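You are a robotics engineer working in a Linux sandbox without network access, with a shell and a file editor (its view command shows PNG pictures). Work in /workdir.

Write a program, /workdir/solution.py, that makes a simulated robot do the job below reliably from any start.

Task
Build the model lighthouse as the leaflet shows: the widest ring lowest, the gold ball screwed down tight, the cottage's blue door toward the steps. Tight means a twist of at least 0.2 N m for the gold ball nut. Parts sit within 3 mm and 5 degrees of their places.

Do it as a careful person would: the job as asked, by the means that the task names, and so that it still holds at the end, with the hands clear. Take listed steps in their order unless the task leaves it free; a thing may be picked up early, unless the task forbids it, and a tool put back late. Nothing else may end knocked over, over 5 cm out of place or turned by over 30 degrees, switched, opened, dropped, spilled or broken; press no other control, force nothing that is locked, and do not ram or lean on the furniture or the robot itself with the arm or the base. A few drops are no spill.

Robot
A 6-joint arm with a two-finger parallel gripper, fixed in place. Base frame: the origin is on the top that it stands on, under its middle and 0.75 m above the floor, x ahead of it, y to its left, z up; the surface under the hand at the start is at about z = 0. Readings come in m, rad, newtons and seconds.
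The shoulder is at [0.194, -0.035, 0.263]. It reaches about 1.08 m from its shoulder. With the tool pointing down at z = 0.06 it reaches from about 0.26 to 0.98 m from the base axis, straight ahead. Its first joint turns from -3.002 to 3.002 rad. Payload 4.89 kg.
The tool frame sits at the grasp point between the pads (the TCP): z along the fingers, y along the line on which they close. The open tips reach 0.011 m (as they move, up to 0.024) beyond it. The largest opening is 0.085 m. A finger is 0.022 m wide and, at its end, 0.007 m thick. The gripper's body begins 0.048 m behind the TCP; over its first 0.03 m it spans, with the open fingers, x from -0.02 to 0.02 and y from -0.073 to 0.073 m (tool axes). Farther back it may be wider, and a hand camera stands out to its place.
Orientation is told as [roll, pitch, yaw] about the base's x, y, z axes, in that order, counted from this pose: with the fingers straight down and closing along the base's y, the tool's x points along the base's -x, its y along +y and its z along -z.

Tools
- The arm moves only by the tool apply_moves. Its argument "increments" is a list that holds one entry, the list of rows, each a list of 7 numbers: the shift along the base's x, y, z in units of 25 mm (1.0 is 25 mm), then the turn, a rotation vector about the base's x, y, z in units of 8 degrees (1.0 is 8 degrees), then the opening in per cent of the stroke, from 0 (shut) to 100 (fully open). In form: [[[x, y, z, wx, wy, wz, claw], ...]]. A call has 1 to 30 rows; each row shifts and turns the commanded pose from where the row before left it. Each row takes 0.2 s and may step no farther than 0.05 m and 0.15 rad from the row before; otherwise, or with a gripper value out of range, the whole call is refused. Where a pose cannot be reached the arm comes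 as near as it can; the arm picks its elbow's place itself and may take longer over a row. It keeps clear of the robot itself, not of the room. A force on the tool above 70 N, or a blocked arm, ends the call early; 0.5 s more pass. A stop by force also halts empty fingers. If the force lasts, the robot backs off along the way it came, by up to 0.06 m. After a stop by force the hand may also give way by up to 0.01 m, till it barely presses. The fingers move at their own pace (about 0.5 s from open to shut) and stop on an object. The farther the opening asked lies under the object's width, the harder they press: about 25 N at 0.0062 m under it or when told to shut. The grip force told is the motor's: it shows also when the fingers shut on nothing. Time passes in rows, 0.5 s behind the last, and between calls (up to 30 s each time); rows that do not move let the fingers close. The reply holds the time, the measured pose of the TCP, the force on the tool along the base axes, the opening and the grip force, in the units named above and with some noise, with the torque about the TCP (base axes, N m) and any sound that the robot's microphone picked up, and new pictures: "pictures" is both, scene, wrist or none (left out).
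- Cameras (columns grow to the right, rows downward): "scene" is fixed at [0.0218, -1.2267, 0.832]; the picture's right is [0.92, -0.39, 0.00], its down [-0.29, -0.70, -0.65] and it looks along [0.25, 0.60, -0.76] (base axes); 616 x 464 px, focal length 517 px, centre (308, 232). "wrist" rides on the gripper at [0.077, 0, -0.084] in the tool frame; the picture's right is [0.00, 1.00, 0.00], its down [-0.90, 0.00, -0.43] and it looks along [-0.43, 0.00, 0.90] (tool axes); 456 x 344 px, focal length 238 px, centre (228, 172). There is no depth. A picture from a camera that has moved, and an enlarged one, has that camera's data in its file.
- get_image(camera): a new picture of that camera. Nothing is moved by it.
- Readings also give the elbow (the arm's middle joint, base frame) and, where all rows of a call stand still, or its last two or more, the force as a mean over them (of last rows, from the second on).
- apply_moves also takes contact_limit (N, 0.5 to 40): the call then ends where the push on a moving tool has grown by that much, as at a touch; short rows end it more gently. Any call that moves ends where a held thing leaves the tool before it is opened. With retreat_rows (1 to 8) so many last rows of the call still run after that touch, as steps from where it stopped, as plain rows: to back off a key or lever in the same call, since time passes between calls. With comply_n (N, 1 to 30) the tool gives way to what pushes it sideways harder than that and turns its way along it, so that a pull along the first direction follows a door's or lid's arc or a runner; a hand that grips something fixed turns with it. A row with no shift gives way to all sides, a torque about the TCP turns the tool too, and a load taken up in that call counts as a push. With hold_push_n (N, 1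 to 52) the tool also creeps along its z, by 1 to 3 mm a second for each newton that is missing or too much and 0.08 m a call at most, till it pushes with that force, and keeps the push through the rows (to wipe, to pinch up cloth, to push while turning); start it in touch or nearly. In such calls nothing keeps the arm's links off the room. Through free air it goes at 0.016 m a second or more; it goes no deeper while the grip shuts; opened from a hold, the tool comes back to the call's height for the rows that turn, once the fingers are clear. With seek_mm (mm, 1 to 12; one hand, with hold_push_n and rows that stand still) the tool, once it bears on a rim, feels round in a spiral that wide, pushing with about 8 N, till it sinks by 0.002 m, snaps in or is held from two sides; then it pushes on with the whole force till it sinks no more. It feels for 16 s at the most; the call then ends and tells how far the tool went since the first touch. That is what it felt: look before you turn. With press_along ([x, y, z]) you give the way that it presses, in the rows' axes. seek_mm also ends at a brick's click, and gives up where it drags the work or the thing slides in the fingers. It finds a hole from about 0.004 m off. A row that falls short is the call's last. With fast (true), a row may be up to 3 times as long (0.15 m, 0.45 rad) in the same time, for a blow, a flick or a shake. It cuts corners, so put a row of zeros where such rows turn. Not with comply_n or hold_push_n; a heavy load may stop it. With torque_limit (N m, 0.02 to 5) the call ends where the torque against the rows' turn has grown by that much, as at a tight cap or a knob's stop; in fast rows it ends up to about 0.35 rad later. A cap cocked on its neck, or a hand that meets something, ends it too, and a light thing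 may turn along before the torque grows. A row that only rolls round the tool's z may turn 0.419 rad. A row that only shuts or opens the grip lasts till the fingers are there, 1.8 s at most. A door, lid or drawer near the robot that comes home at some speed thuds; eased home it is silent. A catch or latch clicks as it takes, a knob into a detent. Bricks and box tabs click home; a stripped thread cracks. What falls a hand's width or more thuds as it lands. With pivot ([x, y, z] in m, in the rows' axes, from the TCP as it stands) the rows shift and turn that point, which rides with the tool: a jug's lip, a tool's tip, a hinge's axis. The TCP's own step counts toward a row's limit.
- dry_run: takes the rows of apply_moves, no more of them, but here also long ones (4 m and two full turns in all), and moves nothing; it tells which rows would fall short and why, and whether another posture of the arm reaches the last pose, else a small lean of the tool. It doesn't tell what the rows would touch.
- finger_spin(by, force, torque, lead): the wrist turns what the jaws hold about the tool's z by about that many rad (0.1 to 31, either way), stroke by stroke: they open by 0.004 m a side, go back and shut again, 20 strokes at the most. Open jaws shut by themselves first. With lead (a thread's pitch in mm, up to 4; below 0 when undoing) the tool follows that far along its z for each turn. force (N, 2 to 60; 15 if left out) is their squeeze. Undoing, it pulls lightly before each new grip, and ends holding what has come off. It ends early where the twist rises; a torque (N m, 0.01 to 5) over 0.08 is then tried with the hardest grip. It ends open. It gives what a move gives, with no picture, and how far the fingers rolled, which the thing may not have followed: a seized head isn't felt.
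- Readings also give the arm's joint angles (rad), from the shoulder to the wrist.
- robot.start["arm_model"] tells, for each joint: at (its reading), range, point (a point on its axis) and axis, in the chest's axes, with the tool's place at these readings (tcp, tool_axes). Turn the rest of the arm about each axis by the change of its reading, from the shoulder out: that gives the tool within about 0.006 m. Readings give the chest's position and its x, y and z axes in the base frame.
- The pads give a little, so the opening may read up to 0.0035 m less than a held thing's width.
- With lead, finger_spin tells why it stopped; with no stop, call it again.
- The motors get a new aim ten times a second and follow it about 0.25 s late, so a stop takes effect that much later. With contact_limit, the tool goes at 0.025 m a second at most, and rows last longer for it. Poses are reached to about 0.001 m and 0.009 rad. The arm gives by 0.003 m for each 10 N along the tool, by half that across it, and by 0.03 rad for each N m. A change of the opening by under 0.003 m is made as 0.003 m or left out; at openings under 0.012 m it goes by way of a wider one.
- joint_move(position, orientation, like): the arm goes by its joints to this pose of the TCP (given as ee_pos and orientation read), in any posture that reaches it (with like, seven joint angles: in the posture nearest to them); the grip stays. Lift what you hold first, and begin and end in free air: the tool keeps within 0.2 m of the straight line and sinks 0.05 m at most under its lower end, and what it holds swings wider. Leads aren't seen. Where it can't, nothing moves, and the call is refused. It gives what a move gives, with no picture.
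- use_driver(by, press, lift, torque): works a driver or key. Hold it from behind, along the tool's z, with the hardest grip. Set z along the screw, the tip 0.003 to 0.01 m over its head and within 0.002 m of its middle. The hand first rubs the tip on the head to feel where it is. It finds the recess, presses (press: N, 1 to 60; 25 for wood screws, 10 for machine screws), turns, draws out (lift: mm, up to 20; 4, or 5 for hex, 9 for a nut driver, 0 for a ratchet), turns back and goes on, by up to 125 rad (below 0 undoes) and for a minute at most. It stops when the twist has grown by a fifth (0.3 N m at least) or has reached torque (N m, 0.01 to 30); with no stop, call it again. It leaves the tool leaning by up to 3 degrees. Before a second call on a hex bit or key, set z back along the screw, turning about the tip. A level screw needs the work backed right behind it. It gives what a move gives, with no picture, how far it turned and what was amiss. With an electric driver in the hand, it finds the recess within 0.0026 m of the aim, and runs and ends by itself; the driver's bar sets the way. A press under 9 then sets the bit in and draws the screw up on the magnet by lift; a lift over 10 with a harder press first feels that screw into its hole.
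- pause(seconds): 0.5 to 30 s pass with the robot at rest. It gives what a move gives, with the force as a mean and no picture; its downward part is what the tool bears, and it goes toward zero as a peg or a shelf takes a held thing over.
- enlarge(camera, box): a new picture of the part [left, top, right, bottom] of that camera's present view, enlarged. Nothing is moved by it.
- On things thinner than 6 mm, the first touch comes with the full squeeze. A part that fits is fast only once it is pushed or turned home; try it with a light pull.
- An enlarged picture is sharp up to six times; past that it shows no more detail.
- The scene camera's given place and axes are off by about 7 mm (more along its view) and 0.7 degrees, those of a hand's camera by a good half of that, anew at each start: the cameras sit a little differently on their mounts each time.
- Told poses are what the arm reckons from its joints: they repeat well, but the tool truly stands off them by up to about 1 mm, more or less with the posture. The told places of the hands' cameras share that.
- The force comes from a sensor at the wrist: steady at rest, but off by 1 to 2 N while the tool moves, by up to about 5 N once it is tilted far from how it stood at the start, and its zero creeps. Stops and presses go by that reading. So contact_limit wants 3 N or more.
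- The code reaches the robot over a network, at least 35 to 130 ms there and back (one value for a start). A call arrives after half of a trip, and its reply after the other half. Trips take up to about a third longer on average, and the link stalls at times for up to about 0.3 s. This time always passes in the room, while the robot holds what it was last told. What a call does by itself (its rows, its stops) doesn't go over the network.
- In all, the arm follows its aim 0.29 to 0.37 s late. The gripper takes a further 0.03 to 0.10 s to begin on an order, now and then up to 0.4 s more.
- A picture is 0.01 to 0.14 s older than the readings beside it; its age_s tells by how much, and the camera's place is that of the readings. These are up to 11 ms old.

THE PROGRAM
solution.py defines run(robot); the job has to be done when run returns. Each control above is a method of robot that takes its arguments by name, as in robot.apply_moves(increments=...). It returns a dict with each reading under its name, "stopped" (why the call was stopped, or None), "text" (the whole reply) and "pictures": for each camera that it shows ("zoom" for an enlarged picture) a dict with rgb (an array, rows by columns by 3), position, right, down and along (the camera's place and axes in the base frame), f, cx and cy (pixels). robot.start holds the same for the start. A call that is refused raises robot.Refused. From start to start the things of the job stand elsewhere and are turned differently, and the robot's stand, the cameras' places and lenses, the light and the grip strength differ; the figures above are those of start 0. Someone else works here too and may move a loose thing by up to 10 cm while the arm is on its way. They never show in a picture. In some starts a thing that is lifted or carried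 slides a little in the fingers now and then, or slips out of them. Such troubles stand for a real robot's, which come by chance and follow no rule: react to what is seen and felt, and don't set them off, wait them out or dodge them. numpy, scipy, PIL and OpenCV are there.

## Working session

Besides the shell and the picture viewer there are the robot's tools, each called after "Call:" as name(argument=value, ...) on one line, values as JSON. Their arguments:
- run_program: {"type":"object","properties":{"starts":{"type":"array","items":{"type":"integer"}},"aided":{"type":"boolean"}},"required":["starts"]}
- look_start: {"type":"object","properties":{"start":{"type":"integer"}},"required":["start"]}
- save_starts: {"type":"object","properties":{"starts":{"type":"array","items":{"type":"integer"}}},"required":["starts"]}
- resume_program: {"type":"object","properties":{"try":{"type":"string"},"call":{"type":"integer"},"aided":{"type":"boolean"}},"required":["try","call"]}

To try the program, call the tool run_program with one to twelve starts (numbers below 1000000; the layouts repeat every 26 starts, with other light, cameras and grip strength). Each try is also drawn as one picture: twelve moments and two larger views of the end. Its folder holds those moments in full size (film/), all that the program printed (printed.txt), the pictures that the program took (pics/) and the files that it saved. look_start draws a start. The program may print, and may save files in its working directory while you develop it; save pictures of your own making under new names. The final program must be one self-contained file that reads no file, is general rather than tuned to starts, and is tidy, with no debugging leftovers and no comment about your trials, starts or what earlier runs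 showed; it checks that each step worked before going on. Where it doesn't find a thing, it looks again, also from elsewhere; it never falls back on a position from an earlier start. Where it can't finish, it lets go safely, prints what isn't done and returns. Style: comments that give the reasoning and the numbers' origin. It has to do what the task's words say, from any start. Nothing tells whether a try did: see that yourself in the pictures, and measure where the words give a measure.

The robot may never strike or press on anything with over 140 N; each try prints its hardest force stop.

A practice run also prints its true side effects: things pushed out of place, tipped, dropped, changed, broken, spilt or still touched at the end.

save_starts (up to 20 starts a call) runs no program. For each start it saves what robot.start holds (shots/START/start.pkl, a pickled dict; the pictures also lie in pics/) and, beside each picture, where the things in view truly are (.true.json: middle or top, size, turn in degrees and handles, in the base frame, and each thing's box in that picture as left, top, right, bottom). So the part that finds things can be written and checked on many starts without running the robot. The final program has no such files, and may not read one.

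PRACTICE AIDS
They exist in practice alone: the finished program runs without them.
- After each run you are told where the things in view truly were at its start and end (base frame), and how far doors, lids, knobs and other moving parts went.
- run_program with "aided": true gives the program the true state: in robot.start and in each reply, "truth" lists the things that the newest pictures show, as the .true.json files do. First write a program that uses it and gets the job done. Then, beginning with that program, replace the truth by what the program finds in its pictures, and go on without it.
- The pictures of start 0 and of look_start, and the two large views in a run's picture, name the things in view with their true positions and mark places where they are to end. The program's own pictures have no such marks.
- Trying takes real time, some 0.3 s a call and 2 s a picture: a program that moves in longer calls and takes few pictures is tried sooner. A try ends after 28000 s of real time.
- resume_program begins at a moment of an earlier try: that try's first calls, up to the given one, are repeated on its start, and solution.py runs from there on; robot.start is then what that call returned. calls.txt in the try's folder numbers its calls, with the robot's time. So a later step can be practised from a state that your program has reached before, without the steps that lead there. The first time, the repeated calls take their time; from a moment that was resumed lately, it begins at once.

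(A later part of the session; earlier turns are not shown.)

```bash
cd /workdir && cat src/d_view.py src/e_arm.py
```

```text
# ----------------------------------------------------------------------------
# Pictures, and fitting a shape's edges to them
# ----------------------------------------------------------------------------

class Mount:
    """How a camera truly sits: a shift and a turn (its own axes) from where it is told to be."""

    def __init__(self):
        self.error = np.zeros(6)

    def pose(self):
        return pose(turn(self.error[3:]), self.error[:3])


class View:
    """A picture with its camera. `screens` are the hulls of things that may block the view."""

    def __init__(self, picture, mount, screens=()):
        self.picture, self.mount, self.screens = picture, mount, list(screens)
        self.rgb = np.asarray(picture["rgb"], np.float32)
        # Edges are sought on a square-root scale, on which dark ones count as much as bright ones.
        self.tone = 20 * np.sqrt(self.rgb + 8)
        self.f = picture["f"]
        self.centre = np.array([picture["cx"], picture["cy"]]) - 0.5    # pixel k spans k to k + 1
        self.size = np.array(self.rgb.shape[1::-1])
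        left, _, right = np.linalg.svd(np.c_[picture["right"], picture["down"], picture["along"]])
        self.told = pose(left @ right, picture["position"])
        self._blurred, self._open = {}, None

    @property
    def eye(self):
        return self.told @ self.mount.pose()

    def project(self, points):
        local = apply(inverse(self.eye), points)
        return self.centre + self.f * local[..., :2] / np.maximum(local[..., 2:], 1e-3)

    def frames(self, pixels, margin=0):
        return ((pixels >= margin) & (pixels <= self.size - 1 - margin)).all(-1)

    def ray(self, pixels):
        flat = (np.asarray(pixels, float) - self.centre) / self.f
        return np.concatenate([flat, np.ones_like(flat[..., :1])], -1) @ self.eye[:3, :3].T

    def on_level(self, pixels, height):
        """Where the rays through these pixels meet a level plane."""
        ray, eye = self.ray(pixels), self.eye[:3, 3]
        return eye + ray * ((height - eye[2]) / np.minimum(ray[..., 2:], -1e-3))

    def scale(self, point):
        """Pixels to the metre at that point."""
        return self.f / max(apply(inverse(self.eye), point)[2], 0.02)

    def tones(self, pixels, sigma):
        sigma = round(2 * sigma) / 2
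        if sigma not in self._blurred:
            self._blurred[sigma] = cv2.GaussianBlur(self.tone, (0, 0), sigma)
        flat = np.asarray(pixels, np.float32).reshape(-1, pixels.shape[-2], 2)
        out = cv2.remap(self._blurred[sigma], flat, None, cv2.INTER_LINEAR, borderMode=cv2.BORDER_REPLICATE)
        return out.reshape(pixels.shape[:-1] + (3,))

    def colours(self, pixels):
        return (self.tones(pixels, 1.0) / 20) ** 2 - 8

    def shows(self, pixels):
        """Which of these pixels are in the picture and not taken up by the hand."""
        if self._open is None:
            every = np.stack(np.meshgrid(*[np.arange(0, n, 4) for n in self.size]), -1)
            near = self.eye[:3, 3] + 0.15 * unit(self.ray(every))
            self._open = ~self.blocked(near.reshape(-1, 3)).reshape(every.shape[:2])
            self._open = cv2.erode(self._open.astype(np.uint8), np.ones((5, 5), np.uint8)) > 0
        cells = np.clip(pixels / 4 + 0.5, 0, np.array(self._open.shape[::-1]) - 1).astype(int)
        return self.frames(pixels) & self._open[cells[..., 1], cells[..., 0]]

    def blocked(self, points):
        out = np.zeros(len(points), bool)
        for hull in self.screens:
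            out |= hull.cuts(points, self.eye[:3, 3])
        return out


def direction_of(view, point):
    return unit(view.eye[:3, 3] - point)


class Trace:
    """A shape's edge points in one view, each with the picture's edges that lie near it."""

    CHOICES = 3

    def __init__(self, view, shape, where, reach):
        self.view = view
        local, tangent = shape.edges(apply(inverse(where), view.eye[:3, 3]))
        self.expected = len(local)
        points = apply(where, local)
        pixels = view.project(points)
        along = view.project(points + 0.1 * MM * tangent @ where[:3, :3].T) - pixels
        self.scale = view.f / np.maximum(apply(inverse(view.eye), points)[:, 2], 0.02)
        # An edge seen end-on has no direction in the picture.
        keep = view.frames(pixels, 3) & (np.linalg.norm(along, axis=1) > 0.02 * MM * self.scale)
        keep[keep] = ~view.blocked(points[keep])
        self.local, self.pixels, self.scale = local[keep], pixels[keep], self.scale[keep]
        along = unit(along[keep])
        self.normal = np.c_[-along[:, 1], along[:, 0]]
        self.offset = self.strength = np.zeros((0, self.CHOICES))
        if len(self.local):
            self._search(along, reach * np.median(self.scale) + 2.5)

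    def _search(self, along, reach_px):
        stride = max(1.0, reach_px / 24)
        count = int(reach_px / stride) + 2
        steps = np.arange(-count, count + 1) * stride
        line = self.pixels[:, None] + steps[:, None] * self.normal[:, None]
        rows = [self.view.tones(line + k * stride * along[:, None], stride) for k in (-1.5, 0, 1.5)]
        mean = sum(rows) / 3
        across = np.linalg.norm(mean[:, 2:] - mean[:, :-2], axis=2) / 2
        # A true edge changes across its line, not along it: this drops edges that merely cross.
        lengthwise = np.linalg.norm(rows[2] - rows[0], axis=2)[:, 1:-1] / 3
        before, here, after = across[:, :-2], across[:, 1:-1], across[:, 2:]
        peak = (here >= before) & (here > after) & self.view.frames(line[:, 2:-2], 1)
        strength = np.where(peak, np.maximum(here - 2 * lengthwise[:, 1:-1], 0), 0)
        offset = steps[2:-2] + stride * 0.5 * (before - after) / np.minimum(before - 2 * here + after, -1e-6)
        best = np.argsort(-strength, axis=1)[:, :self.CHOICES]
        self.offset = np.take_along_axis(offset, best, 1)
        # Grain and wood figure stay under about 2 grey levels a pixel; from 8 on an edge is plain.
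        self.strength = np.clip((np.take_along_axis(strength, best, 1) - 1.5) / 6, 0, 1)

    def misfit(self, where, slack):
        """Each point's distance (m) from its likeliest edge, and how far that match is trusted."""
        moved = ((self.view.project(apply(where, self.local)) - self.pixels) * self.normal).sum(1)
        off = (moved[:, None] - self.offset) / self.scale[:, None]
        trust = self.strength * np.exp(-0.5 * off ** 2 / (slack ** 2 + (0.6 / self.scale[:, None]) ** 2))
        best = trust.argmax(1)[:, None]
        return np.take_along_axis(off, best, 1)[:, 0], np.take_along_axis(trust, best, 1)[:, 0]

    def slopes(self, where):
        """How the misfits change with the thing's pose and with the camera's mount."""
        points, eye = apply(where, self.local), self.view.eye
        seen = apply(inverse(eye), points)
        push = np.c_[self.normal, -(self.normal * seen[:, :2]).sum(1) / seen[:, 2]]
        world = push @ eye[:3, :3].T
        return np.c_[world, np.cross(points - where[:3, 3], world)], -np.c_[push, np.cross(seen, push)]


class Fit:
    """A pose with its evidence. The pictures hold `count` of the shape's edge points, which is
    the share `seen` of them all; the share `score` of these lie on an edge."""

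    def __init__(self, where, shifts, trust, expected):
        self.pose, self.shifts, self.count = where, shifts, len(trust)
        self.score, self.seen = float(trust.sum() / max(len(trust), 12)), len(trust) / max(expected, 1)

    @property
    def latest(self):
        """The pose as the arm reckons it in the posture of the last view."""
        return shifted(self.pose, self.shifts[-1])


def best_fit(fits):
    return max(fits, key=lambda one: one.score)


FREE = np.array([0.02, 0.02, 0.02, 0.5, 0.5, 0.5])      # how far a pose may stray from its guess
FLAT = np.array([0.02, 0.02, 1e-3, 1e-4, 1e-4, 0.5])    # ... when the thing is known to lie level
ON_TABLE = FLAT * [1, 1, 0.01, 1, 1, 1]                 # ... and its height is to serve as the datum


def fit(shape, guess, views, reach, spread=FREE, finest=0.15 * MM, mount=None):
    """Pull the shape's edges onto the pictures' edges, from up to `reach` away.

    The arm's told pose is off by up to a millimetre, differently for each view, so every
    view may shift by about that much. With `mount`, the camera's seat is
    solved for too (the task gives about 4 mm and 0.4 degrees for it)."""
    where, shifts = guess.copy(), np.zeros((len(views), 3))
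    slack, last = reach / 2, 0
    while last < 2:
        last += slack <= finest
        # While the match is loose the views must agree, or each would settle on whatever edge is nearest.
        play = 0.6 * MM if len(views) > 1 and slack < 0.7 * MM else 1e-6
        sigma = np.r_[spread, np.array([4, 4, 6]) * MM, [0.4 * DEG] * 3, [play] * shifts.size]
        traces = [Trace(view, shape, shifted(where, shift), 2.5 * slack) for view, shift in zip(views, shifts)]
        for _ in range(3):
            state = np.r_[step_between(guess, where), mount.error if mount else np.zeros(6), shifts.ravel()]
            normal, pull = np.diag(sigma ** -2.0), state / sigma ** 2
            if shape.round:     # its turn about its own axis cannot be seen, so it is held
                normal[3:6, 3:6] += 1e10 * np.outer(where[:3, 2], where[:3, 2])
            for k, trace in enumerate(traces):
                if len(trace.local) < 8:
                    continue
                off, trust = trace.misfit(shifted(where, shifts[k]), slack)
                by_pose, by_mount = trace.slopes(shifted(where, shifts[k]))
                rows = np.zeros((len(off), len(sigma)))
                rows[:, :6], rows[:, 12 + 3 * k:15 + 3 * k] = by_pose, by_pose[:, :3]
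                if mount:
                    rows[:, 6:12] = by_mount
                # Neighbouring points err together: a view counts as 60 measurements at the most.
                weight = trust * min(1, 60 / len(off)) / ((slack / 2) ** 2 + (0.3 / trace.scale) ** 2)
                normal += rows.T @ (rows * weight[:, None])
                pull += rows.T @ (off * weight)
            step = -np.linalg.solve(normal, pull)
            where, shifts = nudged(where, step[:6]), shifts + step[12:].reshape(-1, 3)
            if mount:
                mount.error = mount.error + step[6:12]
        slack = max(slack * 0.6, finest)
    trust = np.concatenate([t.misfit(shifted(where, s), 1.5 * finest)[1] for t, s in zip(traces, shifts)])
    return Fit(where, shifts, trust, sum(trace.expected for trace in traces))


# ----------------------------------------------------------------------------
# The arm. Link lengths and ranges are those of robot.start["arm_model"].
# ----------------------------------------------------------------------------

SHOULDER = np.array([0.06, 0.0, 0.2628])    # on the first joint's axis
UPPER_ARM, FOREARM, SIDEWAYS, WRIST, TOOL = 0.425, 0.392, 0.134, 0.1, 0.242
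WRIST_GIRTH = 0.07                          # round the wrist's middle, its housings included
# A little inside the joints' ranges, and clear of the stretched elbow and the folded wrist.
# Below -1.9 rad of the first joint the elbow meets the post on the robot's stand.
JOINT_LOW = np.array([-1.85, -1.6, 0.25, -1.1, 0.45, -2.97])
JOINT_HIGH = np.array([2.9, 1.9, 2.7, 4.7, 2.7, 2.97])
STAND = Block(box((-160, 160), (-150, 150), (0, 60))).hull()


def joints_for(tools):
    """The six joint angles, elbow up, for one pose or many.

    Too far out they give the stretched arm, and too near the base's axis they are NaN."""
    x, z = tools[..., :3, 0], tools[..., :3, 2]
    centre = tools[..., :3, 3] - TOOL * z - SHOULDER
    with np.errstate(invalid="ignore"):
        pan = (np.arctan2(centre[..., 1], centre[..., 0])
               - np.arcsin(SIDEWAYS / np.hypot(centre[..., 0], centre[..., 1])))
    out = np.stack([np.cos(pan), np.sin(pan), 0 * pan], -1)
    side = np.cross(UP, out)
    link = unit(np.cross(z, side))
    reach, rise = ((centre - WRIST * link) * out).sum(-1), (centre - WRIST * link)[..., 2]
    stretch = (reach ** 2 + rise ** 2 - UPPER_ARM ** 2 - FOREARM ** 2) / (2 * UPPER_ARM * FOREARM)
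    elbow = np.arccos(np.clip(stretch, -1, 1))
    lift = np.arctan2(reach, rise) - np.arctan2(FOREARM * np.sin(elbow), UPPER_ARM + FOREARM * np.cos(elbow))
    bend = lift + elbow + wrap(np.pi / 2 - np.arctan2((link * out).sum(-1), link[..., 2]))
    twist = np.arccos(np.clip((z * side).sum(-1), -1, 1))
    roll = np.arctan2((np.cross(-link, x) * z).sum(-1), -(link * x).sum(-1))
    return np.stack([pan, lift, elbow, bend, twist, roll], -1)


def within_range(joints):
    """Also heeds the room that the robot keeps over its stand: 0.174 m for the forearm's end, out to 0.3 m."""
    upper, fore = joints[..., 1], joints[..., 1] + joints[..., 2]
    reach, rise = (UPPER_ARM * part(upper) + FOREARM * part(fore) for part in (np.sin, np.cos))
    return ((joints >= JOINT_LOW) & (joints <= JOINT_HIGH)).all(-1) & ((reach > 0.3) | (SHOULDER[2] + rise > 0.174))


def skeleton(joints):
    """The tool's pose, and balls (x, y, z, radius) that fill the arm's links."""
    pan, lift, elbow, bend, twist, roll = joints
    out, side = level(pan), level(pan + np.pi / 2)
    upper, fore, link = (np.sin(a) * out + np.cos(a) * UP
                         for a in (lift, lift + elbow, lift + elbow - bend + np.pi / 2))
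    z = np.cos(twist) * side + np.sin(twist) * np.cross(side, link)
    x = -np.cos(roll) * link - np.sin(roll) * np.cross(z, link)
    knee = SHOULDER + UPPER_ARM * upper
    end = knee + FOREARM * fore
    centre = end + SIDEWAYS * side + WRIST * link
    links = [(SHOULDER + 0.5 * UPPER_ARM * upper + 0.138 * side, knee + 0.138 * side, 0.065),
             (knee + 0.007 * side, knee + 0.1 * fore, 0.06), (knee + 0.007 * side, end + 0.007 * side, 0.04),
             (end - 0.02 * side, end + SIDEWAYS * side, 0.048),
             (centre - (WRIST + 0.025) * link, centre, 0.048), (centre - 0.025 * z, centre + 0.05 * z, 0.048)]
    balls = [np.c_[np.linspace(a, b, n), np.full(n, radius)] for a, b, radius in links
             for n in [int(np.linalg.norm(b - a) / 0.03) + 2]]
    return pose(np.c_[x, np.cross(z, x), z], centre + TOOL * z), np.vstack(balls)


def effort(a, b):
    """How many rows the step between two poses needs: a row may go 0.05 m and 0.15 rad."""
    far, turned = gap(a, b)
    return max(far / 0.045, turned / 0.135)


def joint_path(start, goal):
    """Poses a row apart along which the joints turn evenly, with a gentle start and end."""
    first, last = joints_for(start), joints_for(goal)
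    shares = np.linspace(0, 1, 21)
    poses = [skeleton(first + s * (last - first))[0] for s in shares]
    done = np.r_[0, np.cumsum([effort(a, b) for a, b in zip(poses, poses[1:])])] + 1e-9 * shares
    speeds = np.r_[0.5, np.ones(max(int(np.ceil(done[-1])) - 1, 0)), 0.5]
    marks = np.interp(np.cumsum(speeds) / speeds.sum() * done[-1], done, shares)
    return [skeleton(first + s * (last - first))[0] for s in marks]


class Mishap(Exception):
    """A step went wrong; it may be tried again after a new look."""


class Blocked(Mishap):
    """The arm could not get to a pose."""


class Lost(Mishap):
    """The whole table has been looked over in vain."""


class Arm:
    """The robot's controls, in terms of tool poses.

    `tool` is the measured pose and `aim` the commanded one, from which rows are counted."""

    def __init__(self, robot):
        self.robot = robot
        self.asked_opening, self.holding = robot.start["opening"], False
        self.heard_thud = False
        self.read(robot.start)

    def read(self, reply, aim=None):
        rot = Rotation.from_euler("xyz", reply["orientation"]).as_matrix() @ DOWNWARD
        self.tool, self.opening, self.reply = pose(rot, reply["ee_pos"]), reply["opening"], reply
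        self.heard_thud |= "thud" in reply["text"]
        # The arm halts up to 1 mm from its aim, anew each time, and ignores smaller corrections. So the
        # aim is only drawn toward the reading by a part, which takes out what a stop has left of an offset.
        if aim is None or reply["stopped"] or effort(aim, self.tool) > 0.15:
            self.aim = self.tool
        else:
            self.aim = nudged(aim, 0.2 * step_between(aim, self.tool))
        # The fingers stop on what they hold, short of the opening asked.
        if self.holding and (self.opening < self.asked_opening + 1.5 * MM or "left the tool" in str(reply["stopped"])):
            self.holding = False
            raise Mishap("it slipped out of the fingers")
        return reply["stopped"]

    def follow(self, poses, rest=1, **options):
        """Go through these poses and stand still for `rest` rows. Returns why it stopped, if it did."""
        poses = poses + poses[-1:] * rest
        claw = min(100 * self.asked_opening / STROKE, 100)
        for first in range(0, len(poses), 30):
            some = poses[first:first + 30]
            rows = [(step_between(a, b) / np.repeat([0.025, 8 * DEG], 3)).tolist() + [claw]
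                    for a, b in zip([self.aim] + some, some)]
            stopped = self.read(self.robot.apply_moves(increments=[rows], **options), some[-1])
            if stopped or effort(self.tool, some[-1]) > 0.5:
                return stopped or "the pose is out of reach"
        return None

    def line(self, goal, speed=0.1, **options):
        """A straight move at that speed (m/s); a row lasts 0.2 s."""
        step = step_between(self.aim, goal)
        count = int(max(np.linalg.norm(step[:3]) / (0.2 * speed), effort(self.aim, goal))) + 1
        return self.follow([nudged(self.aim, step * k / count) for k in range(1, count + 1)], **options)

    def open_to(self, opening):
        self.asked_opening, self.holding = float(np.clip(opening, 0, STROKE)), False
        self.follow([self.aim], rest=0)

    def grip(self, width, excess):
        """Shut with the full force, and tell whether something of that width, or up to `excess` more, is held.

        The pads give by up to 3.5 mm, so a right grip reads a little under the width."""
        self.open_to(width - 10 * MM)
        self.holding = width - 4.5 * MM < self.opening < width + excess
        return self.holding

    def touch_down(self, goal, force):
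        """Go slowly toward the goal until the tool touches something. Tells whether it did.

        The force reading jumps by 2 N as the arm moves, so a touch counts when it is felt at rest too."""
        for _ in range(3):
            before = self.reply["ft_force"][2]
            if not self.line(goal, contact_limit=force):
                return False
            if self.reply["ft_force"][2] > before + 1.5:
                break
        return True

    def spin(self, **options):
        """Screw with the wrist, stroke by stroke; it ends with the fingers open. Returns why it stopped."""
        self.holding = False
        stopped = self.read(self.robot.finger_spin(**options))
        self.asked_opening = self.opening
        return stopped

    def feel_down(self, width):
        """Press down lightly and feel round in a spiral (mm) until the held part sinks in."""
        self.follow([self.aim] * 5, hold_push_n=6, seek_mm=width, press_along=[0, 0, -1])
        self.aim = self.tool
        return self.reply["stopped"]
```

```bash
cd /workdir && cat src/f_world.py src/g_plan.py src/i_eyes.py
```

```text
# ----------------------------------------------------------------------------
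# What stands where, and which poses and ways are clear
# ----------------------------------------------------------------------------

# Between its stops the hand keeps above any part that may lie somewhere unseen: 33 mm and a board.
STRAYS = Hull(UP[None], np.array([0.041]), 0 * UP, np.inf)


class World:
    AMPLE = 0.03        # clearances are only told up to this
    OVERHANG = 0.095    # how far the hand may stand out over the border: its half width and 2 cm

    def __init__(self):
        self.rock = None
        self.loose = {}             # kind -> pose on the table
        self.built = []             # kinds that sit on the rock
        self.boards = []
        self.leaflet = None
        self.border = None          # the sides of the area that the kit takes up
        self.failed = []            # tool poses that the arm could not get to
        self.held = None            # (kind, its pose in the tool's frame)

    @property
    def missing(self):
        """The parts that are still to be fitted, in the leaflet's order."""
        return [kind for kind in PARTS if kind not in self.built]

    def seat(self, kind):
        return self.rock @ kind.seat

    def over_seat(self, kind, spot):
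        return np.linalg.norm((spot - self.seat(kind)[:3, 3])[:2]) < 0.02 and spot[2] > kind.seat[2, 3]

    def floors(self, spot):
        """The heights at which a thing can lie near the spot."""
        due = self.missing[0]
        if self.over_seat(due, spot):
            return (due.seat[2, 3], due.seat[2, 3] + 5 * MM)
        on_rock = ROCK_HULLS[0].at(self.rock).distance(np.r_[spot[:2], 0.02]) < 0.01
        return (0.0, BOARD_TOP, ROCK_TOP * MM)[:2 + bool(on_rock)]

    def draw_border(self):
        """The convex area round the kit and the robot. What stands outside it is not known."""
        points = [SHOULDER] + [where[:3, 3] for where in self.loose.values()]
        points += [apply(self.rock, ROCK.shape.middle) + 0.13 * level(a) for a in np.arange(12) * 30 * DEG]
        points += [corner for where in self.boards for corner in apply(where, BOARD.shape.outer)]
        points += list(apply(self.leaflet, [-0.21 * EY, 0.21 * EY]))
        self.border = ConvexHull(np.array(points)[:, :2]).equations

    def beyond_border(self, points):
        if self.border is None:
            return np.zeros(points.shape[:-1])
        return (points[..., :2] @ self.border[:, :2].T + self.border[:, 2]).max(-1)

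    def overhang(self, tools):
        """How far hand or wrist stand out over the border, at one pose or many."""
        corners = self.beyond_border(HAND_CORNERS @ np.swapaxes(tools[..., :3, :], -1, -2)).max(-1)
        return np.maximum(corners, self.beyond_border(tools[..., :3, 3] - TOOL * tools[..., :3, 2]) + WRIST_GIRTH)

    def allows(self, tools):
        """Which of the poses are in reach, over the known area, and unlike those that have failed."""
        joints = joints_for(tools)
        out = within_range(joints) & (self.overhang(tools) < self.OVERHANG)
        for failed in self.failed:
            out &= np.abs(joints - joints_for(failed)).max(-1) > 0.2
        return out

    def hulls(self, without=()):
        out = [STAND] + [BOARD.shape.hull.at(where) for where in self.boards if BOARD not in without]
        out += [kind.shape.hull.at(where) for kind, where in self.loose.items() if kind not in without]
        out += [kind.shape.hull.at(self.seat(kind)) for kind in self.built if kind not in without]
        if self.rock is not None and ROCK not in without:
            out += [hull.at(self.rock) for hull in ROCK_HULLS]
        if self.leaflet is not None and LEAFLET not in without:
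            out.append(LEAFLET_BODY.hull().at(self.leaflet))
        return out

    def room_at(self, balls, hulls):
        """The free room round each ball (x, y, z, radius)."""
        points, radius = balls[:, :3], balls[:, 3]
        room = np.minimum(points[:, 2], self.AMPLE + radius)
        for hull in hulls:
            near = ((points - hull.middle) ** 2).sum(1) < (hull.radius + self.AMPLE + radius) ** 2
            if near.any():
                room[near] = np.minimum(room[near], hull.distance(points[near]))
        return room - radius

    def rough_room(self, tools, opening, hulls):
        """An upper bound of the hand's clearance at many poses at once."""
        rough = hand(opening).rough
        points = rough[:, :3] @ tools[:, :3, :3].transpose(0, 2, 1) + tools[:, None, :3, 3]
        balls = np.c_[points.reshape(-1, 3), np.tile(rough[:, 3], len(tools))]
        return self.room_at(balls, hulls).reshape(len(tools), -1).min(1)

    def room(self, tool, opening, hulls, laden=False):
        """The clearance of hand and arm (the arm with 10 mm to spare), and of the load if asked."""
        joints = joints_for(tool)
        if np.isnan(joints).any():
            return -1.0
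        fine = hand(opening).fine
        balls = [np.c_[apply(tool, fine[:, :3]), fine[:, 3]], skeleton(joints)[1] + [0, 0, 0, 10 * MM]]
        if laden and self.held:
            kind, inside = self.held
            balls.append(np.c_[apply(tool @ inside, kind.shape.skin), np.zeros(len(kind.shape.skin))])
        return float(self.room_at(np.vstack(balls), hulls).min())

    @staticmethod
    def raised(tool, height):
        """The pose lifted to that height, and drawn in toward the base if the arm needs it."""
        inward = unit((SHOULDER - tool[:3, 3]) * [1, 1, 0])
        for pull in np.arange(0, 0.3, 0.03):
            out = shifted(tool, max(height - tool[2, 3], 0) * UP + pull * inward)
            if within_range(joints_for(out)):
                return out
        return tool

    def route(self, start, goal, opening):
        """Poses from start to goal that keep 15 mm clear, or less where the two ends do."""
        hulls = self.hulls() + [STRAYS]
        ends = [(end[:3, 3], self.room(end, opening, hulls, True) - 1.5 * MM) for end in (start, goal)]
        overhang = max(self.OVERHANG, self.overhang(start)) + 0.05      # the way bulges beyond its ends

        def clear(tool):
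            needed = min(15 * MM, *(room + 0.1 * np.linalg.norm(tool[:3, 3] - at) for at, room in ends))
            return self.overhang(tool) < overhang and self.room(tool, opening, hulls, True) >= needed

        legs = {}

        def leg(a, b):
            key = a.tobytes() + b.tobytes()
            if key not in legs:
                path = joint_path(a, b) if effort(a, b) > 1e-3 else []
                halves = [skeleton((joints_for(p) + joints_for(q)) / 2)[0] for p, q in zip([a] + path, path)]
                legs[key] = path if all(map(clear, path + halves)) else None
            return legs[key]

        def ways():
            yield []
            for height in (max(start[2, 3], goal[2, 3]), 0.16, 0.3, 0.38):
                up, over = self.raised(start, height), self.raised(goal, height)
                yield from ([up], [over], [up, over])
            # Failing these, by way of any poses near the two ends.
            scatter = np.random.default_rng(0).normal(size=(2, 60, 6)) * [0.2, 0.25, 0.35, 0.3, 0.3, 0.4]
            near = []
            for end, steps in zip((start, goal), scatter):
                tools = [skeleton(joints)[0] for joints in joints_for(end) + steps]
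                near.append([tool for tool in tools if tool[2, 3] > end[2, 3] and self.allows(tool)
                             and clear(tool) and leg(end, tool)][:8])
            yield from itertools.product(*near)

        for way in ways():
            stops = [start, *way, goal]
            if all(leg(a, b) is not None for a, b in zip(stops, stops[1:])):
                # A still row at each stop keeps the lagging arm from cutting the corner.
                paths = [leg(a, b) for a, b in zip(stops, stops[1:])]
                return [tool for path in paths for tool in path + path[-1:]]
        return None


# ----------------------------------------------------------------------------
# Choosing a grip that suits both the place where a part lies and where it goes
# ----------------------------------------------------------------------------

LIFT = 0.045        # over the tallest part (33 mm) and a board
OVERHEAD = 0.03     # a part is carried in this far above what guides it
BACK_OFF = 0.05
# Poses are good to about 1 mm, so a grip should have that much room. Failing that the fingers may
# seem to graze something by as much, as they only get there slowly and stop at a touch.
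ROOMY, GRAZING = 0.9 * MM, -MM


def entry_of(kind):
    """How far above its seat a part first meets what guides it: the plinth, the walls or the rod."""
    return {COTTAGE: 7 * MM, COTTAGE_ROOF: 6 * MM}.get(kind, ROD_TOP * MM - kind.seat[2, 3])


def sliding_from(kind):
    """Below this height over its seat a part has nothing more to catch on, being past the rod's
    shoulder, 14 mm under its end. The wide glass is not guided by the rod."""
    return 0 if kind is GLASS else entry_of(kind) - 17 * MM


def leeway_of(kind):
    """A part that seems to stand less than this above its seat is down.

    It is half the height at which it can be caught on the plinth, the walls or the rod's end.
    What is well down the rod falls the rest of the way."""
    return {COTTAGE: 3, COTTAGE_ROOF: 3, NUT: 2}.get(kind, 7) * MM


def discomfort(joints):
    """Prefers a bent elbow, and a wrist that is neither folded nor near the end of its roll."""
    elbow, twist, roll = joints[..., 2], joints[..., 4], np.abs(joints[..., 5])
    return (3 * np.maximum(0.6 - elbow, 0) + 0.3 * np.abs(twist - np.pi / 2)
            + 0.15 * roll + 1.5 * np.maximum(roll - 2.4, 0))


class Stance:
    """A tool pose at which the fingers shut or open, and the opening that there is room for."""

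    def __init__(self, cost, tool=None, opening=None):
        self.cost, self.tool, self.opening = cost, tool, opening


def best_stance(world, tools, width, rise, hulls, needed, limit=np.inf, leaving=False):
    """The best of these tool poses, each with the upright way of height `rise` above it and the `needed` room."""
    best = Stance(limit)
    tools = tools[tools[:, 2, 2] < 0.1]
    above = tools.copy()
    above[:, 2, 3] += rise
    joints, joints_above = joints_for(tools), joints_for(above)
    usable = world.allows(tools) & world.allows(above) & (np.abs(joints - joints_above).max(1) < 1.5)
    backed = tools @ pose(None, -BACK_OFF * leaving * UP)
    usable &= joints_for(backed)[:, 2] > 0
    tools, backed, costs = tools[usable], backed[usable], np.maximum(discomfort(joints), discomfort(joints_above))[usable]
    if not len(tools) or costs.min() >= limit:
        return best

    def tightness(room):
        """Up to 4 mm, more room is better."""
        return np.where(room < needed, np.inf, 0.12 * np.maximum(4 - room / MM, 0) ** 2)

    least = costs + tightness(world.rough_room(tools, width, hulls))
    for k in np.argsort(least):
        if least[k] >= best.cost:
            break
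        way = [shifted(tools[k], h * UP) for h in np.r_[0, np.arange(15 * MM, rise, 0.04), rise]] + [backed[k]] * leaving
        shut = world.room(tools[k], width, hulls)
        for play, price in ((6 * MM, 0), (2.5 * MM, 0.8)):
            room = shut
            for tool in way:
                if costs[k] + price + tightness(room) < best.cost:
                    room = min(room, world.room(tool, width + 2 * play, hulls))
            if costs[k] + price + tightness(room) < best.cost:
                best = Stance(costs[k] + price + float(tightness(room)), tools[k], width + 2 * play)
    return best


def plan_move(world, kind, goals, rise, grips, needed, skew):
    """The best (grip, stance for taking) by which the part can go to one of the goals, or None.

    With `skew` the hand stands turned by that much about the upright, and twists the part square as it shuts."""
    hulls, where = world.hulls(without=[kind]), world.loose[kind]
    sources = turned_about(where, middle_of(kind, where), skew * UP) @ kind.alike
    best, lowest = None, 9.0        # dearer than this, a move is too doubtful to try
    for grip in grips:
        if grip.flaw >= lowest:
            break
        # The fingers close nearly level, so that neither has to get under the part.
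        takes, puts = (tools[np.abs(tools[:, 2, 1]) < slope] for tools, slope in
                       ((sources @ grip.tool, 0.55), (goals @ grip.tool, 0.1)))
        width = grip.width + 4 * PAD_HALF_WIDTH * abs(np.sin(skew))
        take = best_stance(world, takes, width, LIFT, hulls, needed, lowest - grip.flaw)
        if take.tool is not None and take.opening <= STROKE:
            put = best_stance(world, puts, grip.width, rise, hulls, needed, lowest - grip.flaw - take.cost, True)
            if put.tool is not None:
                best, lowest = (grip, take), grip.flaw + take.cost + put.cost
    return best


def free_spots(world, kind, near):
    """Up to four bare places in easy reach, on the table or a board; roomy and near ones first."""
    spots = np.array([SHOULDER * [1, 1, 0] + r * level(a) for r in np.arange(0.42, 0.78, 0.02)
                      for a in np.arange(-np.pi, np.pi, 0.04)])
    usable, room = world.beyond_border(spots) < -0.04, np.full(len(spots), 0.14)
    for where in world.boards:
        outside = beyond_board(where, spots)
        spots[outside < 0, 2] = BOARD_TOP
        usable &= np.abs(outside) > kind.shape.radius + 0.01
    for hull in world.hulls(without=[BOARD, kind]):
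        room = np.minimum(room, hull.distance(spots + 4 * MM * UP))
    usable &= room > kind.shape.radius + 0.03
    out = []
    for k in np.argsort(np.linalg.norm(spots - near, axis=1) - 6 * room):
        if usable[k] and all(np.linalg.norm(spots[k] - other) > 0.1 for other in out):
            out.append(spots[k])
    return out[:4]


def resting_poses(kind, rest, spot):
    """All the ways in which the part can lie on that side at the spot."""
    spins = ALL_ROUND[:1] if kind.round and abs(rest[2]) > 0.99 else ALL_ROUND[::2]
    return np.array([kind.resting(spin[:3, :3] @ swing(rest, -UP), spot, spot[2]) @ alike
                     for spin in spins for alike in kind.alike])


# ----------------------------------------------------------------------------
# Getting about, and taking pictures with the hand's camera
# ----------------------------------------------------------------------------

def from_above(directions):
    return 2.5 * np.arccos(directions[:, 2])


def from_the_side(earlier, elevation=42 * DEG, azimuth=None):
    """Prefers slanting views, from that azimuth if given, and 50 degrees or more from the earlier ones."""
    def cost(directions):
        out = 4 * np.abs(np.arcsin(directions[:, 2]) - elevation)
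        if azimuth is not None:
            out += 3 * np.abs(wrap(np.arctan2(directions[:, 1], directions[:, 0]) - azimuth))
        for other in earlier:
            out += 6 * np.maximum(50 * DEG - np.arccos(np.clip(directions @ other, -1, 1)), 0)
        return out
    return cost


def along(direction):
    return lambda directions: -3 * directions @ direction


# Where in the picture a thing may be put: clear of the fingers, which fill its lower corners.
ANYWHERE = unit([(0, -0.42, 1), (-0.6, -0.35, 1), (0.6, -0.35, 1), (0, -0.15, 1), (-0.3, -0.4, 1), (0.3, -0.4, 1)])
CENTRAL = unit([(0, -0.25, 1), (-0.25, -0.25, 1), (0.25, -0.25, 1)])


class Eyes:
    def __init__(self, arm, world):
        self.arm, self.world, self.mount = arm, world, Mount()
        lens = arm.robot.start["pictures"]["wrist"]
        self.f, self.half = lens["f"], np.array([lens["cx"], lens["cy"]])

    def travel(self, goal):
        path = self.world.route(self.arm.aim, goal, self.arm.opening)
        stopped = "there is no clear way" if path is None else self.arm.follow(path)
        if stopped:
            self.world.failed.append(goal)
            raise Blocked(f"the arm did not arrive ({stopped})")

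    def screens(self, tool, subjects):
        """All that may hide the subjects. Things are shrunk a little, as the subject may touch them."""
        out = [hull.at(tool).grown(0.7 * MM) for hull in hand(self.arm.opening).hulls[:-2]]
        out += [hull.grown(-MM) for hull in self.world.hulls(without=[BOARD, LEAFLET, *subjects])]
        if self.world.held and self.world.held[0] not in subjects:
            kind, inside = self.world.held
            out.append(kind.shape.hull.at(tool @ inside).grown(2 * MM))
        return out

    def whole(self, subjects=()):
        picture = self.arm.robot.get_image(camera="wrist")["pictures"]["wrist"]
        return View(picture, self.mount, self.screens(self.arm.tool, subjects))

    def zoom(self, point, size, subjects):
        """An enlarged picture that takes in `size` metres round the point."""
        eye = self.arm.tool @ pose(CAMERA_AXES, CAMERA_AT) @ self.mount.pose()
        local = apply(inverse(eye), point)
        depth = max(local[2], 0.03)
        share = np.clip(0.5 * size * self.f * np.linalg.norm(local) / depth ** 2 / self.half[1], 1 / 6, 1)
        half = share * self.half
        middle = np.clip(self.half + self.f * local[:2] / depth, half, 2 * self.half - half)
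        reply = self.arm.robot.enlarge(camera="wrist", box=[float(v) for v in np.r_[middle - half, middle + half]])
        return View(reply["pictures"]["zoom"], self.mount, self.screens(self.arm.tool, subjects))

    def best_stand(self, point, distance, size, subjects, prefer, rots, bearings):
        """The tool pose that puts the camera at that distance from the point, with a clear view of it."""
        now = self.arm.aim
        if rots is None:
            azimuths = heading(np.cross(now[:3, 1], UP)) + np.arange(12) * 30 * DEG
            rots = [pointing(a, lean * DEG) for a in azimuths for lean in (-20, 0, 20, 35, 50)]
        tools = np.array([pose(rot, point - rot @ (CAMERA_AT + far * CAMERA_AXES @ bearing))
                          for rot in rots for bearing in bearings for far in (distance, 1.3 * distance)])
        eyes = tools[:, :3, 3] + tools[:, :3, :3] @ CAMERA_AT
        joints = joints_for(tools)
        cost = (prefer(unit(eyes - point)) + 0.5 * discomfort(joints) + np.tile([0, 0.7], len(tools) // 2)
                + 0.3 * np.abs(joints - joints_for(now)).max(1))
        cost[~self.world.allows(tools)] = np.inf
        hulls = self.world.hulls() + [STRAYS]
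        probes = point + 0.3 * size * np.array([0 * UP, EX, -EX, EY, -EY])
        chosen = []
        for k in np.argsort(cost):
            if not cost[k] < min(chosen, default=[np.inf])[0]:
                break
            if self.world.room(tools[k], self.arm.opening, hulls, True) > 15 * MM:
                hidden = np.any([hull.cuts(probes, eyes[k]) for hull in self.screens(tools[k], subjects)], axis=0)
                chosen.append((cost[k] + 4 * hidden.mean(), k))
        if not chosen:
            raise Blocked("there is no place to look from")
        return tools[min(chosen)[1]]

    def stand_for(self, point, distance, size, subjects, prefer, rots=None, bearings=ANYWHERE):
        for _ in range(2):
            with contextlib.suppress(Blocked):      # a pose that fails is on record, so the next one differs
                return self.travel(self.best_stand(point, distance, size, subjects, prefer, rots, bearings))
        self.travel(self.best_stand(point, 1.3 * distance, size, subjects, prefer, None, ANYWHERE))

    def look(self, point, size, subjects, prefer, distance=0.18, rots=None):
        self.stand_for(point, distance, size, subjects, prefer, rots)
        return self.zoom(point, size, subjects)
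```

```bash
cd /workdir && cat src/j_scout.py src/x_note.py src/y_dev.py src/y_hook.py
```

```text
# ----------------------------------------------------------------------------
# Keeping the world's record true
# ----------------------------------------------------------------------------

class Scout:
    # High places to look from: how far beyond the table's middle, seen from the robot, and facing where
    # (degrees). On this line the air is free. The second round is for when the first has missed something.
    ROUNDS = [[(-0.2, 90), (0.08, 90), (0.08, -90), (-0.2, -90)],
              [(-0.25, -45), (-0.25, 45), (-0.06, 130), (-0.06, 0), (0.12, 0), (-0.06, -130)]]

    def __init__(self, eyes):
        self.eyes, self.arm, self.world = eyes, eyes.arm, eyes.world
        scene = View(self.arm.robot.start["pictures"]["scene"], Mount())
        self.middle = scene.on_level(scene.centre, 0)       # the fixed camera is aimed at the work
        self.grey = None            # the camera's colour cast
        self.last_seen = {}         # kind -> spot
        self.evidence = {}          # kind -> the score that put it on record
        self.ruled_out = []         # (kind, spot) that a closer look has not borne out

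    def survey(self):
        """Find the rock, the two boards and the leaflet, first from high up and then more exactly."""
        world, views = self.world, []
        for stations in self.ROUNDS:
            views += self.overview(stations)
            rock, leaflet = (sign.find(views, self.middle, 1) for sign in (ROCK_SIGN, LEAFLET_SIGN))
            boards = BOARD_SIGN.find(views, self.middle, 2)
            if rock and leaflet and len(boards) == 2:
                break
        if not (rock and leaflet):
            raise Mishap("the rock or the leaflet is not to be seen")
        world.rock, world.leaflet, world.boards = rock[0], leaflet[0], boards
        world.draw_border()
        self.calibrate()
        world.leaflet = LEAFLET_SIGN.refit(world.leaflet, views).pose
        world.boards = [BOARD_SIGN.refit(where, views).pose for where in boards]
        world.draw_border()

    def overview(self, stations):
        out, views = unit((self.middle - SHOULDER) * [1, 1, 0]), []
        for beyond, facing in stations:
            rot = pointing(heading(out) + facing * DEG)
            with contextlib.suppress(Blocked):
                tool = pose(rot, self.middle + beyond * out + 0.5 * UP - rot @ CAMERA_AT)
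                self.eyes.travel(self.world.raised(tool, 0.4))
                views.append(self.eyes.whole([ROCK, *self.world.built]))
        return views

    def look_at_rock(self, shape, size, distance, turned, lean):
        """A picture of that piece of the rock, with the hand turned and leaning by about so many degrees."""
        rock = self.world.rock
        rots = [pointing(heading(rock[:3, 3] - SHOULDER) + (turned + a) * DEG, (lean + b) * DEG)
                for a in (0, -20, 20, -45, 45) for b in (0, -10, 10)]
        prefer = from_the_side([], (60 - lean) * DEG)
        return self.eyes.look(apply(rock, shape.middle), size, [ROCK], prefer, distance, rots)

    def calibrate(self):
        """Find the rock exactly, and how the hand's camera truly sits.

        The two can be told apart as the hand is turned all round, and looks from afar and from close by."""
        world, eyes = self.world, self.eyes
        whole, close = [], []
        for turned, lean in ((-120, 0), (0, -15), (120, 15)):
            whole.append(self.look_at_rock(ROCK_BASE, 0.24, 0.36, turned, lean))
            close.append(eyes.zoom(apply(world.rock, PLINTH_ALONE.middle), 0.08, [ROCK]))
        world.rock = fit(ROCK.shape, world.rock, whole, 12 * MM, ON_TABLE, 0.8 * MM, eyes.mount).pose
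        close += [self.look_at_rock(shape, 0.075, 0.16, turned, lean) for shape, turned, lean in (
            (PLINTH_ALONE, 100, 10), (ROD_END, 60, 30), (PLINTH_ALONE, -20, 0), (ROD_END, -60, 30))]
        found = fit(ROCK_MARKS, world.rock, close, 2.5 * MM, ON_TABLE, mount=eyes.mount)
        note("calibrated", found.score, mm(eyes.mount.error), mm(found.pose[:3, 3]), heading(found.pose[:3, 0]) / DEG)
        if found.score < 0.3:
            raise Mishap("the rock's plinth and rod are not where they seemed to be")
        world.rock, self.grey = found.pose, grey_of(found.pose, whole)

    def glance(self):
        """Take a wide picture, and put on record the parts in it that are not yet. Returns the view."""
        world, view = self.world, self.eyes.whole()
        for spot in unexplained_spots(view, world, self.grey):
            kinds = [kind for kind in world.missing if not any(
                kind is other and np.linalg.norm(spot - there) < 0.02 for other, there in self.ruled_out)]
            if not kinds:
                continue
            close = self.eyes.zoom(spot, 0.11, PARTS)
            # Little evidence will do for a first record, as a closer look follows.
            fits = {kind: one for kind, one in identify(kinds, spot, close, world.floors(spot), self.grey)
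                    if one.score > 0.7 * kind.sure}
            news = [kind for kind in fits if kind not in world.loose or fits[kind].score > self.score_to_move(kind, spot)]
            note("  spot", mm(spot[:2]), [(str(k), round(one.score, 2), k in news) for k, one in fits.items()])
            if news:
                kind = max(news, key=lambda kind: fits[kind].score)
                world.loose[kind], self.evidence[kind] = fits[kind].pose, fits[kind].score
            else:
                self.ruled_out += [(kind, spot) for kind in kinds if kind not in fits]
        return view

    def score_to_move(self, kind, spot):
        """To move a record takes nearly the evidence that it was made on, and all of that
        to move it farther than someone else would move the part (10 cm)."""
        near = np.linalg.norm(self.world.loose[kind][:3, 3] - spot) < 0.14
        return max(kind.sure, self.evidence[kind] * (0.8 if near else 1))

    def search(self, wanted):
        """Look over the table, the likeliest places first, until the wanted parts are on record."""
        world = self.world
        steps = np.arange(-0.9, 0.9, 0.025)
        cells = apply(world.rock, box(steps, steps, (0.03,)))
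        cells = cells[(world.beyond_border(cells) < 0.1) & (STAND.distance(cells) > 0.02)
                      & (LEAFLET_BODY.hull().at(world.leaflet).distance(cells) > 0)]
        likely = [self.last_seen[kind] for kind in wanted if kind in self.last_seen]
        likely = likely or [where[:3, 3] for where in world.boards or [world.rock]]
        far = np.linalg.norm(cells[:, None, :2] - np.array(likely)[:, :2], axis=2).min(1)
        neighbours = np.linalg.norm(cells[:, None] - cells, axis=2) < 0.13
        for distance, prefer in ((0.3, from_above), (0.24, from_the_side([], 60 * DEG))):
            chance = np.exp(-far / 0.06)
            while chance.any():
                if all(kind in world.loose for kind in wanted):
                    return
                best = (neighbours @ chance * (chance > 0)).argmax()
                with contextlib.suppress(Blocked):
                    self.eyes.stand_for(cells[best], distance, 0.15, [], prefer, bearings=CENTRAL)
                    view = self.glance()
                    chance[covered(view, cells)] = 0
                chance[np.linalg.norm(cells - cells[best], axis=1) < 0.04] = 0
                note("  scan", mm(cells[best][:2]), int((chance > 0).sum()), len(world.loose))
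            self.ruled_out = []
        missing = [str(kind) for kind in wanted if kind not in world.loose]
        if missing:
            raise Lost("not to be found: " + ", ".join(missing))

    def inspect(self, kind):
        """Find a loose part's pose exactly, from above and from the side. Returns the fit and its views."""
        world, eyes = self.world, self.eyes
        size = 2 * kind.shape.radius + 0.03
        for _ in range(6):
            if kind not in world.loose:
                self.search([kind])
            spot = middle_of(kind, world.loose[kind])
            eyes.stand_for(spot, 0.19, size, [kind], from_above, bearings=CENTRAL)
            self.glance()
            if np.linalg.norm(middle_of(kind, world.loose[kind]) - spot) > 0.012:
                continue
            views = [eyes.zoom(spot, size, [kind])]
            for azimuth in self.telling_sides(kind, world.loose[kind]):
                earlier = [direction_of(view, spot) for view in views]
                views.append(eyes.look(spot, size, [kind], from_the_side(earlier, azimuth=azimuth)))
            found = best_fit([find_pose(kind, spot, views, 15 * MM, world.floors(spot), 8 if kind in (LENS, GLASS) else 5),
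                              polish(kind, world.loose[kind], views, 3 * MM, world.floors(spot))])
            if kind is NUT:
                found = find_collar(found.pose, views, world.floors(spot))
            note("inspect", kind, found.score, mm(middle_of(kind, found.pose)), "tilt", angle(found.pose[:3, 2], UP) / DEG, mm(found.shifts[0]))
            if max(found.score, self.evidence[kind]) > kind.sure + 0.1:
                self.last_seen[kind] = spot
            # Straight lines are common in a room, so the side of a lying part is the easiest to match by chance.
            if found.score > kind.sure + 0.07 * (abs(found.pose[2, 2]) < 0.5 and kind in RINGS):
                world.loose[kind] = door_first(found.pose, views) if kind is COTTAGE else squared_up(kind, found.pose)
                self.evidence[kind] = found.score
                return found, views
            self.ruled_out.append((kind, spot))
            del world.loose[kind]
        raise Lost(f"the {kind} cannot be made out")

    @staticmethod
    def telling_sides(kind, where):
        """The azimuths of the slanting views (None: any). The cottage's door is on one of its long sides."""
        if kind is COTTAGE:
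            return [heading(side * where[:3, 1]) for side in (-1, 1)]
        return [None] * (2 if kind is NUT else 1)

    def sight(self, kind, rot):
        """Look at what will guide the part, from each side and with the hand turned as it will be.

        That puts the rock on record as the arm reckons it there, and small errors of the camera's
        seat cancel against those in the held part's pose. Tells whether the guide was found."""
        guide, shape, size = {COTTAGE: (ROCK, PLINTH_ALONE, 0.08), COTTAGE_ROOF: (COTTAGE, COTTAGE.shape, 0.09)}.get(
            kind, (ROCK, ROD_END, 0.06))
        where = self.world.seat(guide)
        point = apply(where, shape.middle)
        views = [self.eyes.look(point, size, [guide], along(side * rot[:, 1]), 0.16, [rot]) for side in (-1, 1)]
        for reach in (4 * MM, 12 * MM):
            found = fit(shape, where, views, reach, np.array([reach, reach, MM, 1e-4, 1e-4, 3 * DEG]))
            note("  sight", found.score, found.seen, mm(apply(found.pose, shape.middle) - point), gap(found.pose, where)[1] / DEG, mm(found.shifts[0]))
            if found.score > 0.4:
                self.world.rock = found.pose @ inverse(guide.seat)
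                self.world.rock[2, 3] = 0
                return True
        return False

    def find_rock_again(self):
        """Look for the rock from high up, near its old place as well as anywhere else, and then from all round."""
        world = self.world
        views = self.overview(self.ROUNDS[0])
        starts = [ROCK_SIGN.refit(world.rock, views).pose, *ROCK_SIGN.find(views, self.middle, 1)]
        world.rock = best_fit(fit(ROCK.shape, start, views, 5 * MM, ON_TABLE, MM) for start in starts).pose
        views = [self.look_at_rock(ROCK_BASE, 0.24, 0.36, turned, 0) for turned in (-120, 0, 120)]
        world.rock = fit(ROCK.shape, world.rock, views, 12 * MM, ON_TABLE, 0.8 * MM).pose
        note("rock again", mm(world.rock[:3, 3]), heading(world.rock[:3, 0]) / DEG)

    def sits(self, kind):
        """Whether the part is on its seat, by two pictures from the side. If it is not, it goes on record as it lies."""
        world, seat = self.world, self.world.seat(kind)
        spot, size, views = middle_of(kind, seat), 2 * kind.shape.radius + 0.035, []
        world.loose[kind] = seat
        for azimuth in (heading(-seat[:3, 1]) if kind is COTTAGE else None, None):
            earlier = [direction_of(view, spot) for view in views]
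            # The gallery's railing can be seen through.
            views.append(self.eyes.look(spot, size, [kind, GALLERY], from_the_side(earlier, 35 * DEG, azimuth)))
        del world.loose[kind]
        maps = [EdgeMap(view, spot, MM) for view in views]
        drawn = slide(kind.shape, seat, maps, 12 * MM, MM, (0,))[1]
        starts = [seat] + [shifted(drawn, up * MM * UP) for up in (-2, 0, 2, 5, 8)]
        found = best_fit(fit(kind.shape, start, views, 2.5 * MM) for start in starts)
        if found.score < kind.sure:
            found = best_fit([found, find_pose(kind, spot, views, 18 * MM, world.floors(spot))])
        where = door_first(found.pose, views) if kind is COTTAGE else found.pose
        off, turned = middle_of(kind, where) - spot, min(gap(where @ alike, seat)[1] for alike in kind.alike)
        note("  seated", found.score, found.seen, mm(off), angle(where[:3, 2], UP) / DEG, turned / DEG)
        if found.score < 0.7 * kind.sure:
            return False
        # Every part is centred by its guide once it is down, and one that has caught stands high or askew.
        # So height and lean tell; sideways the light rock may have been drawn along. A ball shows no lean.
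        upright = kind is NUT or (tilt_of(kind, where) < 4 * DEG and turned < 12 * DEG)
        if upright and abs(off[2]) < 3 * MM and np.linalg.norm(off[:2]) < 12 * MM:
            world.rock = shifted(world.rock, off * [1, 1, 0])
            return True
        world.loose[kind], self.evidence[kind] = where, found.score
        return False


def door_first(where, views):
    """The cottage's pose, turned so that its door is at the foot of its -y side.

    Its walls look the same four ways round. Blue less red over their sum is about 0.75 on the door,
    and under 0 on white. Where no door shows, it is on a side that was not seen, and upright if anything."""
    patch = np.array(box(np.linspace(-2.5, 2.5, 4), (-19,), np.linspace(4, 12, 5))) * MM
    middle = COTTAGE.shape.middle

    def likelihood(way):
        points = apply(way, patch)
        seen = [view.colours(view.project(points)).mean(0) for view in views
                if direction_of(view, points[0]) @ -way[:3, 1] > 0.3 and not view.blocked(points).any()]
        note("    door", round(way[2, 2]), [round(float((b - r) / (b + r)), 2) for r, _, b in seen])
        return max([(blue - red) / (blue + red) for red, _, blue in seen], default=0.3) + 0.05 * way[2, 2]

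    return max((where @ turned_about(np.eye(4), middle, np.pi * axis) for axis in (0 * UP, EX, EY, UP)), key=likelihood)


def note(*words):
    with open("notes.txt", "a") as f:
        print(*[round(w, 2) if isinstance(w, float) else w for w in words], file=f)


def mm(v):
    return np.round(np.asarray(v) * 1e3, 1).tolist()


def describe(plan):
    g = plan[0]
    return "lean %d tip %s flaw %.2f cost %.2f open %.0f" % (round(np.arctan2(-g.tool[2, 0], -g.tool[2, 2]) / DEG), mm(apply(g.tool, [0, 0, fingertip(g.width)])), g.flaw, plan[1].cost, (plan[1].opening - g.width) / MM)


# ---- development hooks (not part of the final program) ----
import pickle, traceback, sys
NAMES={'widest white tower ring':RINGS[0],'wide red tower ring':RINGS[1],'middle white tower ring':RINGS[2],'narrow red tower ring':RINGS[3],'narrowest white tower ring':RINGS[4],'gallery':GALLERY,'yellow lens':LENS,'lantern glass':GLASS,'round red roof':ROUND_ROOF,'white cottage':COTTAGE,'cottage roof':COTTAGE_ROOF,'gold ball nut':NUT}
LOG=[]; CALLS=[]; TRUTH={}; JOB=[]
class Spy:
    def __init__(s,robot):
        s.r=robot; s.start=robot.start; s.Refused=robot.Refused; s.n=0; s.see(robot.start)
    def see(s,r):
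        for t in r.get('truth') or []:
            o=TRUTH.get(t['name']); k=NAMES.get(t['name'])
            if o and np.linalg.norm(np.subtract(o['centre'],t['centre']))>0.003 and not(k and JOB and (k in JOB[0].world.built or (JOB[0].world.held and JOB[0].world.held[0] is k))):
                note('   #%d TRUTH moved'%s.n,t['name'],o['centre'],'->',t['centre'],'yaw',o.get('yaw'),t.get('yaw'),'tilt',t.get('tilt'))
            TRUTH[t['name']]=t
    def __getattr__(s,name):
        def call(**kw):
            r=getattr(s.r,name)(**kw); s.see(r); s.n+=1
            CALLS.append((s.n,name,kw,{k:v for k,v in r.items() if k not in('pictures','truth')}))
            if r.get('stopped') and not any(w in r['stopped'] for w in('as much as was asked','sank','twist')): note('   #%d'%s.n,r['stopped'])
            if 'heard' in r['text']: note('   #%d'%s.n,[l for l in r['text'].split('\n') if 'heard' in l])
            for cam,p in (r.get('pictures') or {}).items():
                J=JOB[0]; W=J.world; f=sys._getframe(1); st=[]
                while f and len(st)<5: st.append(f.f_code.co_name); f=f.f_back
                import cv2
                LOG.append(dict(n=s.n,cam=kw.get('camera'),zoom=cam=='zoom',stack=st,pic={**p,'rgb':cv2.imencode('.jpg',np.asarray(p['rgb']),[cv2.IMWRITE_JPEG_QUALITY,98,cv2.IMWRITE_JPEG_SAMPLING_FACTOR,cv2.IMWRITE_JPEG_SAMPLING_FACTOR_444])[1]},tool=J.arm.tool.copy(),opening=J.arm.opening,mount=J.eyes.mount.error.copy(),truth=r.get('truth'),
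                    rock=W.rock,loose={k.name:v.copy() for k,v in W.loose.items()},built=[k.name for k in W.built],held=W.held and (W.held[0].name,W.held[1].copy()),boards=list(W.boards),leaflet=W.leaflet,kind=CUR[0]))
            return r
        return call
CUR=[None]
_insp=Scout.inspect
def insp(self,kind):
    out=_insp(self,kind); t=[TRUTH.get(n) for n,k in NAMES.items() if k is kind][0]
    if t: note('   vs truth',mm(middle_of(kind,self.world.loose[kind])-t['centre']),'tilt',t['tilt'])
    return out
Scout.inspect=insp
_add=Job.add
def add(self,kind):
    CUR[0]=kind.name; note('==',kind,'call',self.robot.n,'t',self.arm.reply['time']); return _add(self,kind)
Job.add=add
_run=run
def run(robot):
    spy=Spy(robot); init=Job.__init__
    def init2(self,r): JOB[:]=[self]; init(self,r)
    Job.__init__=init2
    try: _run(spy)
    except Exception: print(traceback.format_exc())
    finally:
        Job.__init__=init
        pickle.dump(dict(log=LOG,calls=CALLS,start=robot.start),open('log.pkl','wb')); print('END call',spy.n,'t',JOB[0].arm.reply['time'])

import os
_START=int(os.getcwd().split('start')[-1]) if 'start' in os.getcwd() else -1
if _START in (132,):
    _add2=Job.add; _skipped=[]
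    def add2(self,kind):
        if kind in (COTTAGE,COTTAGE_ROOF) and kind not in _skipped:
            _skipped.append(kind); self.world.loose.pop(kind); self.scout.last_seen[kind]=middle_of(kind,self.world.seat(kind)); note('HOOK skip',kind); return
        return _add2(self,kind)
    Job.add=add2
if _START in (135,):
    _sight=Scout.sight; _once=[]
    def sight2(self,kind,rot):
        if kind is RINGS[2] and not _once:
            _once.append(1); note('HOOK rock lost'); self.world.rock=nudged(self.world.rock,np.array([0.015,-0.012,0,0,0,0.1])); return False
        return _sight(self,kind,rot)
    Scout.sight=sight2
if _START in (136,):
    _sd=Job.screw_down; _once=[]
    def sd2(self):
        if not _once:
            _once.append(1); note('HOOK short screwing'); self.arm.spin(by=12,force=20,torque=self.TIGHT,lead=self.PITCH); return
        return _sd(self)
    Job.screw_down=sd2
```

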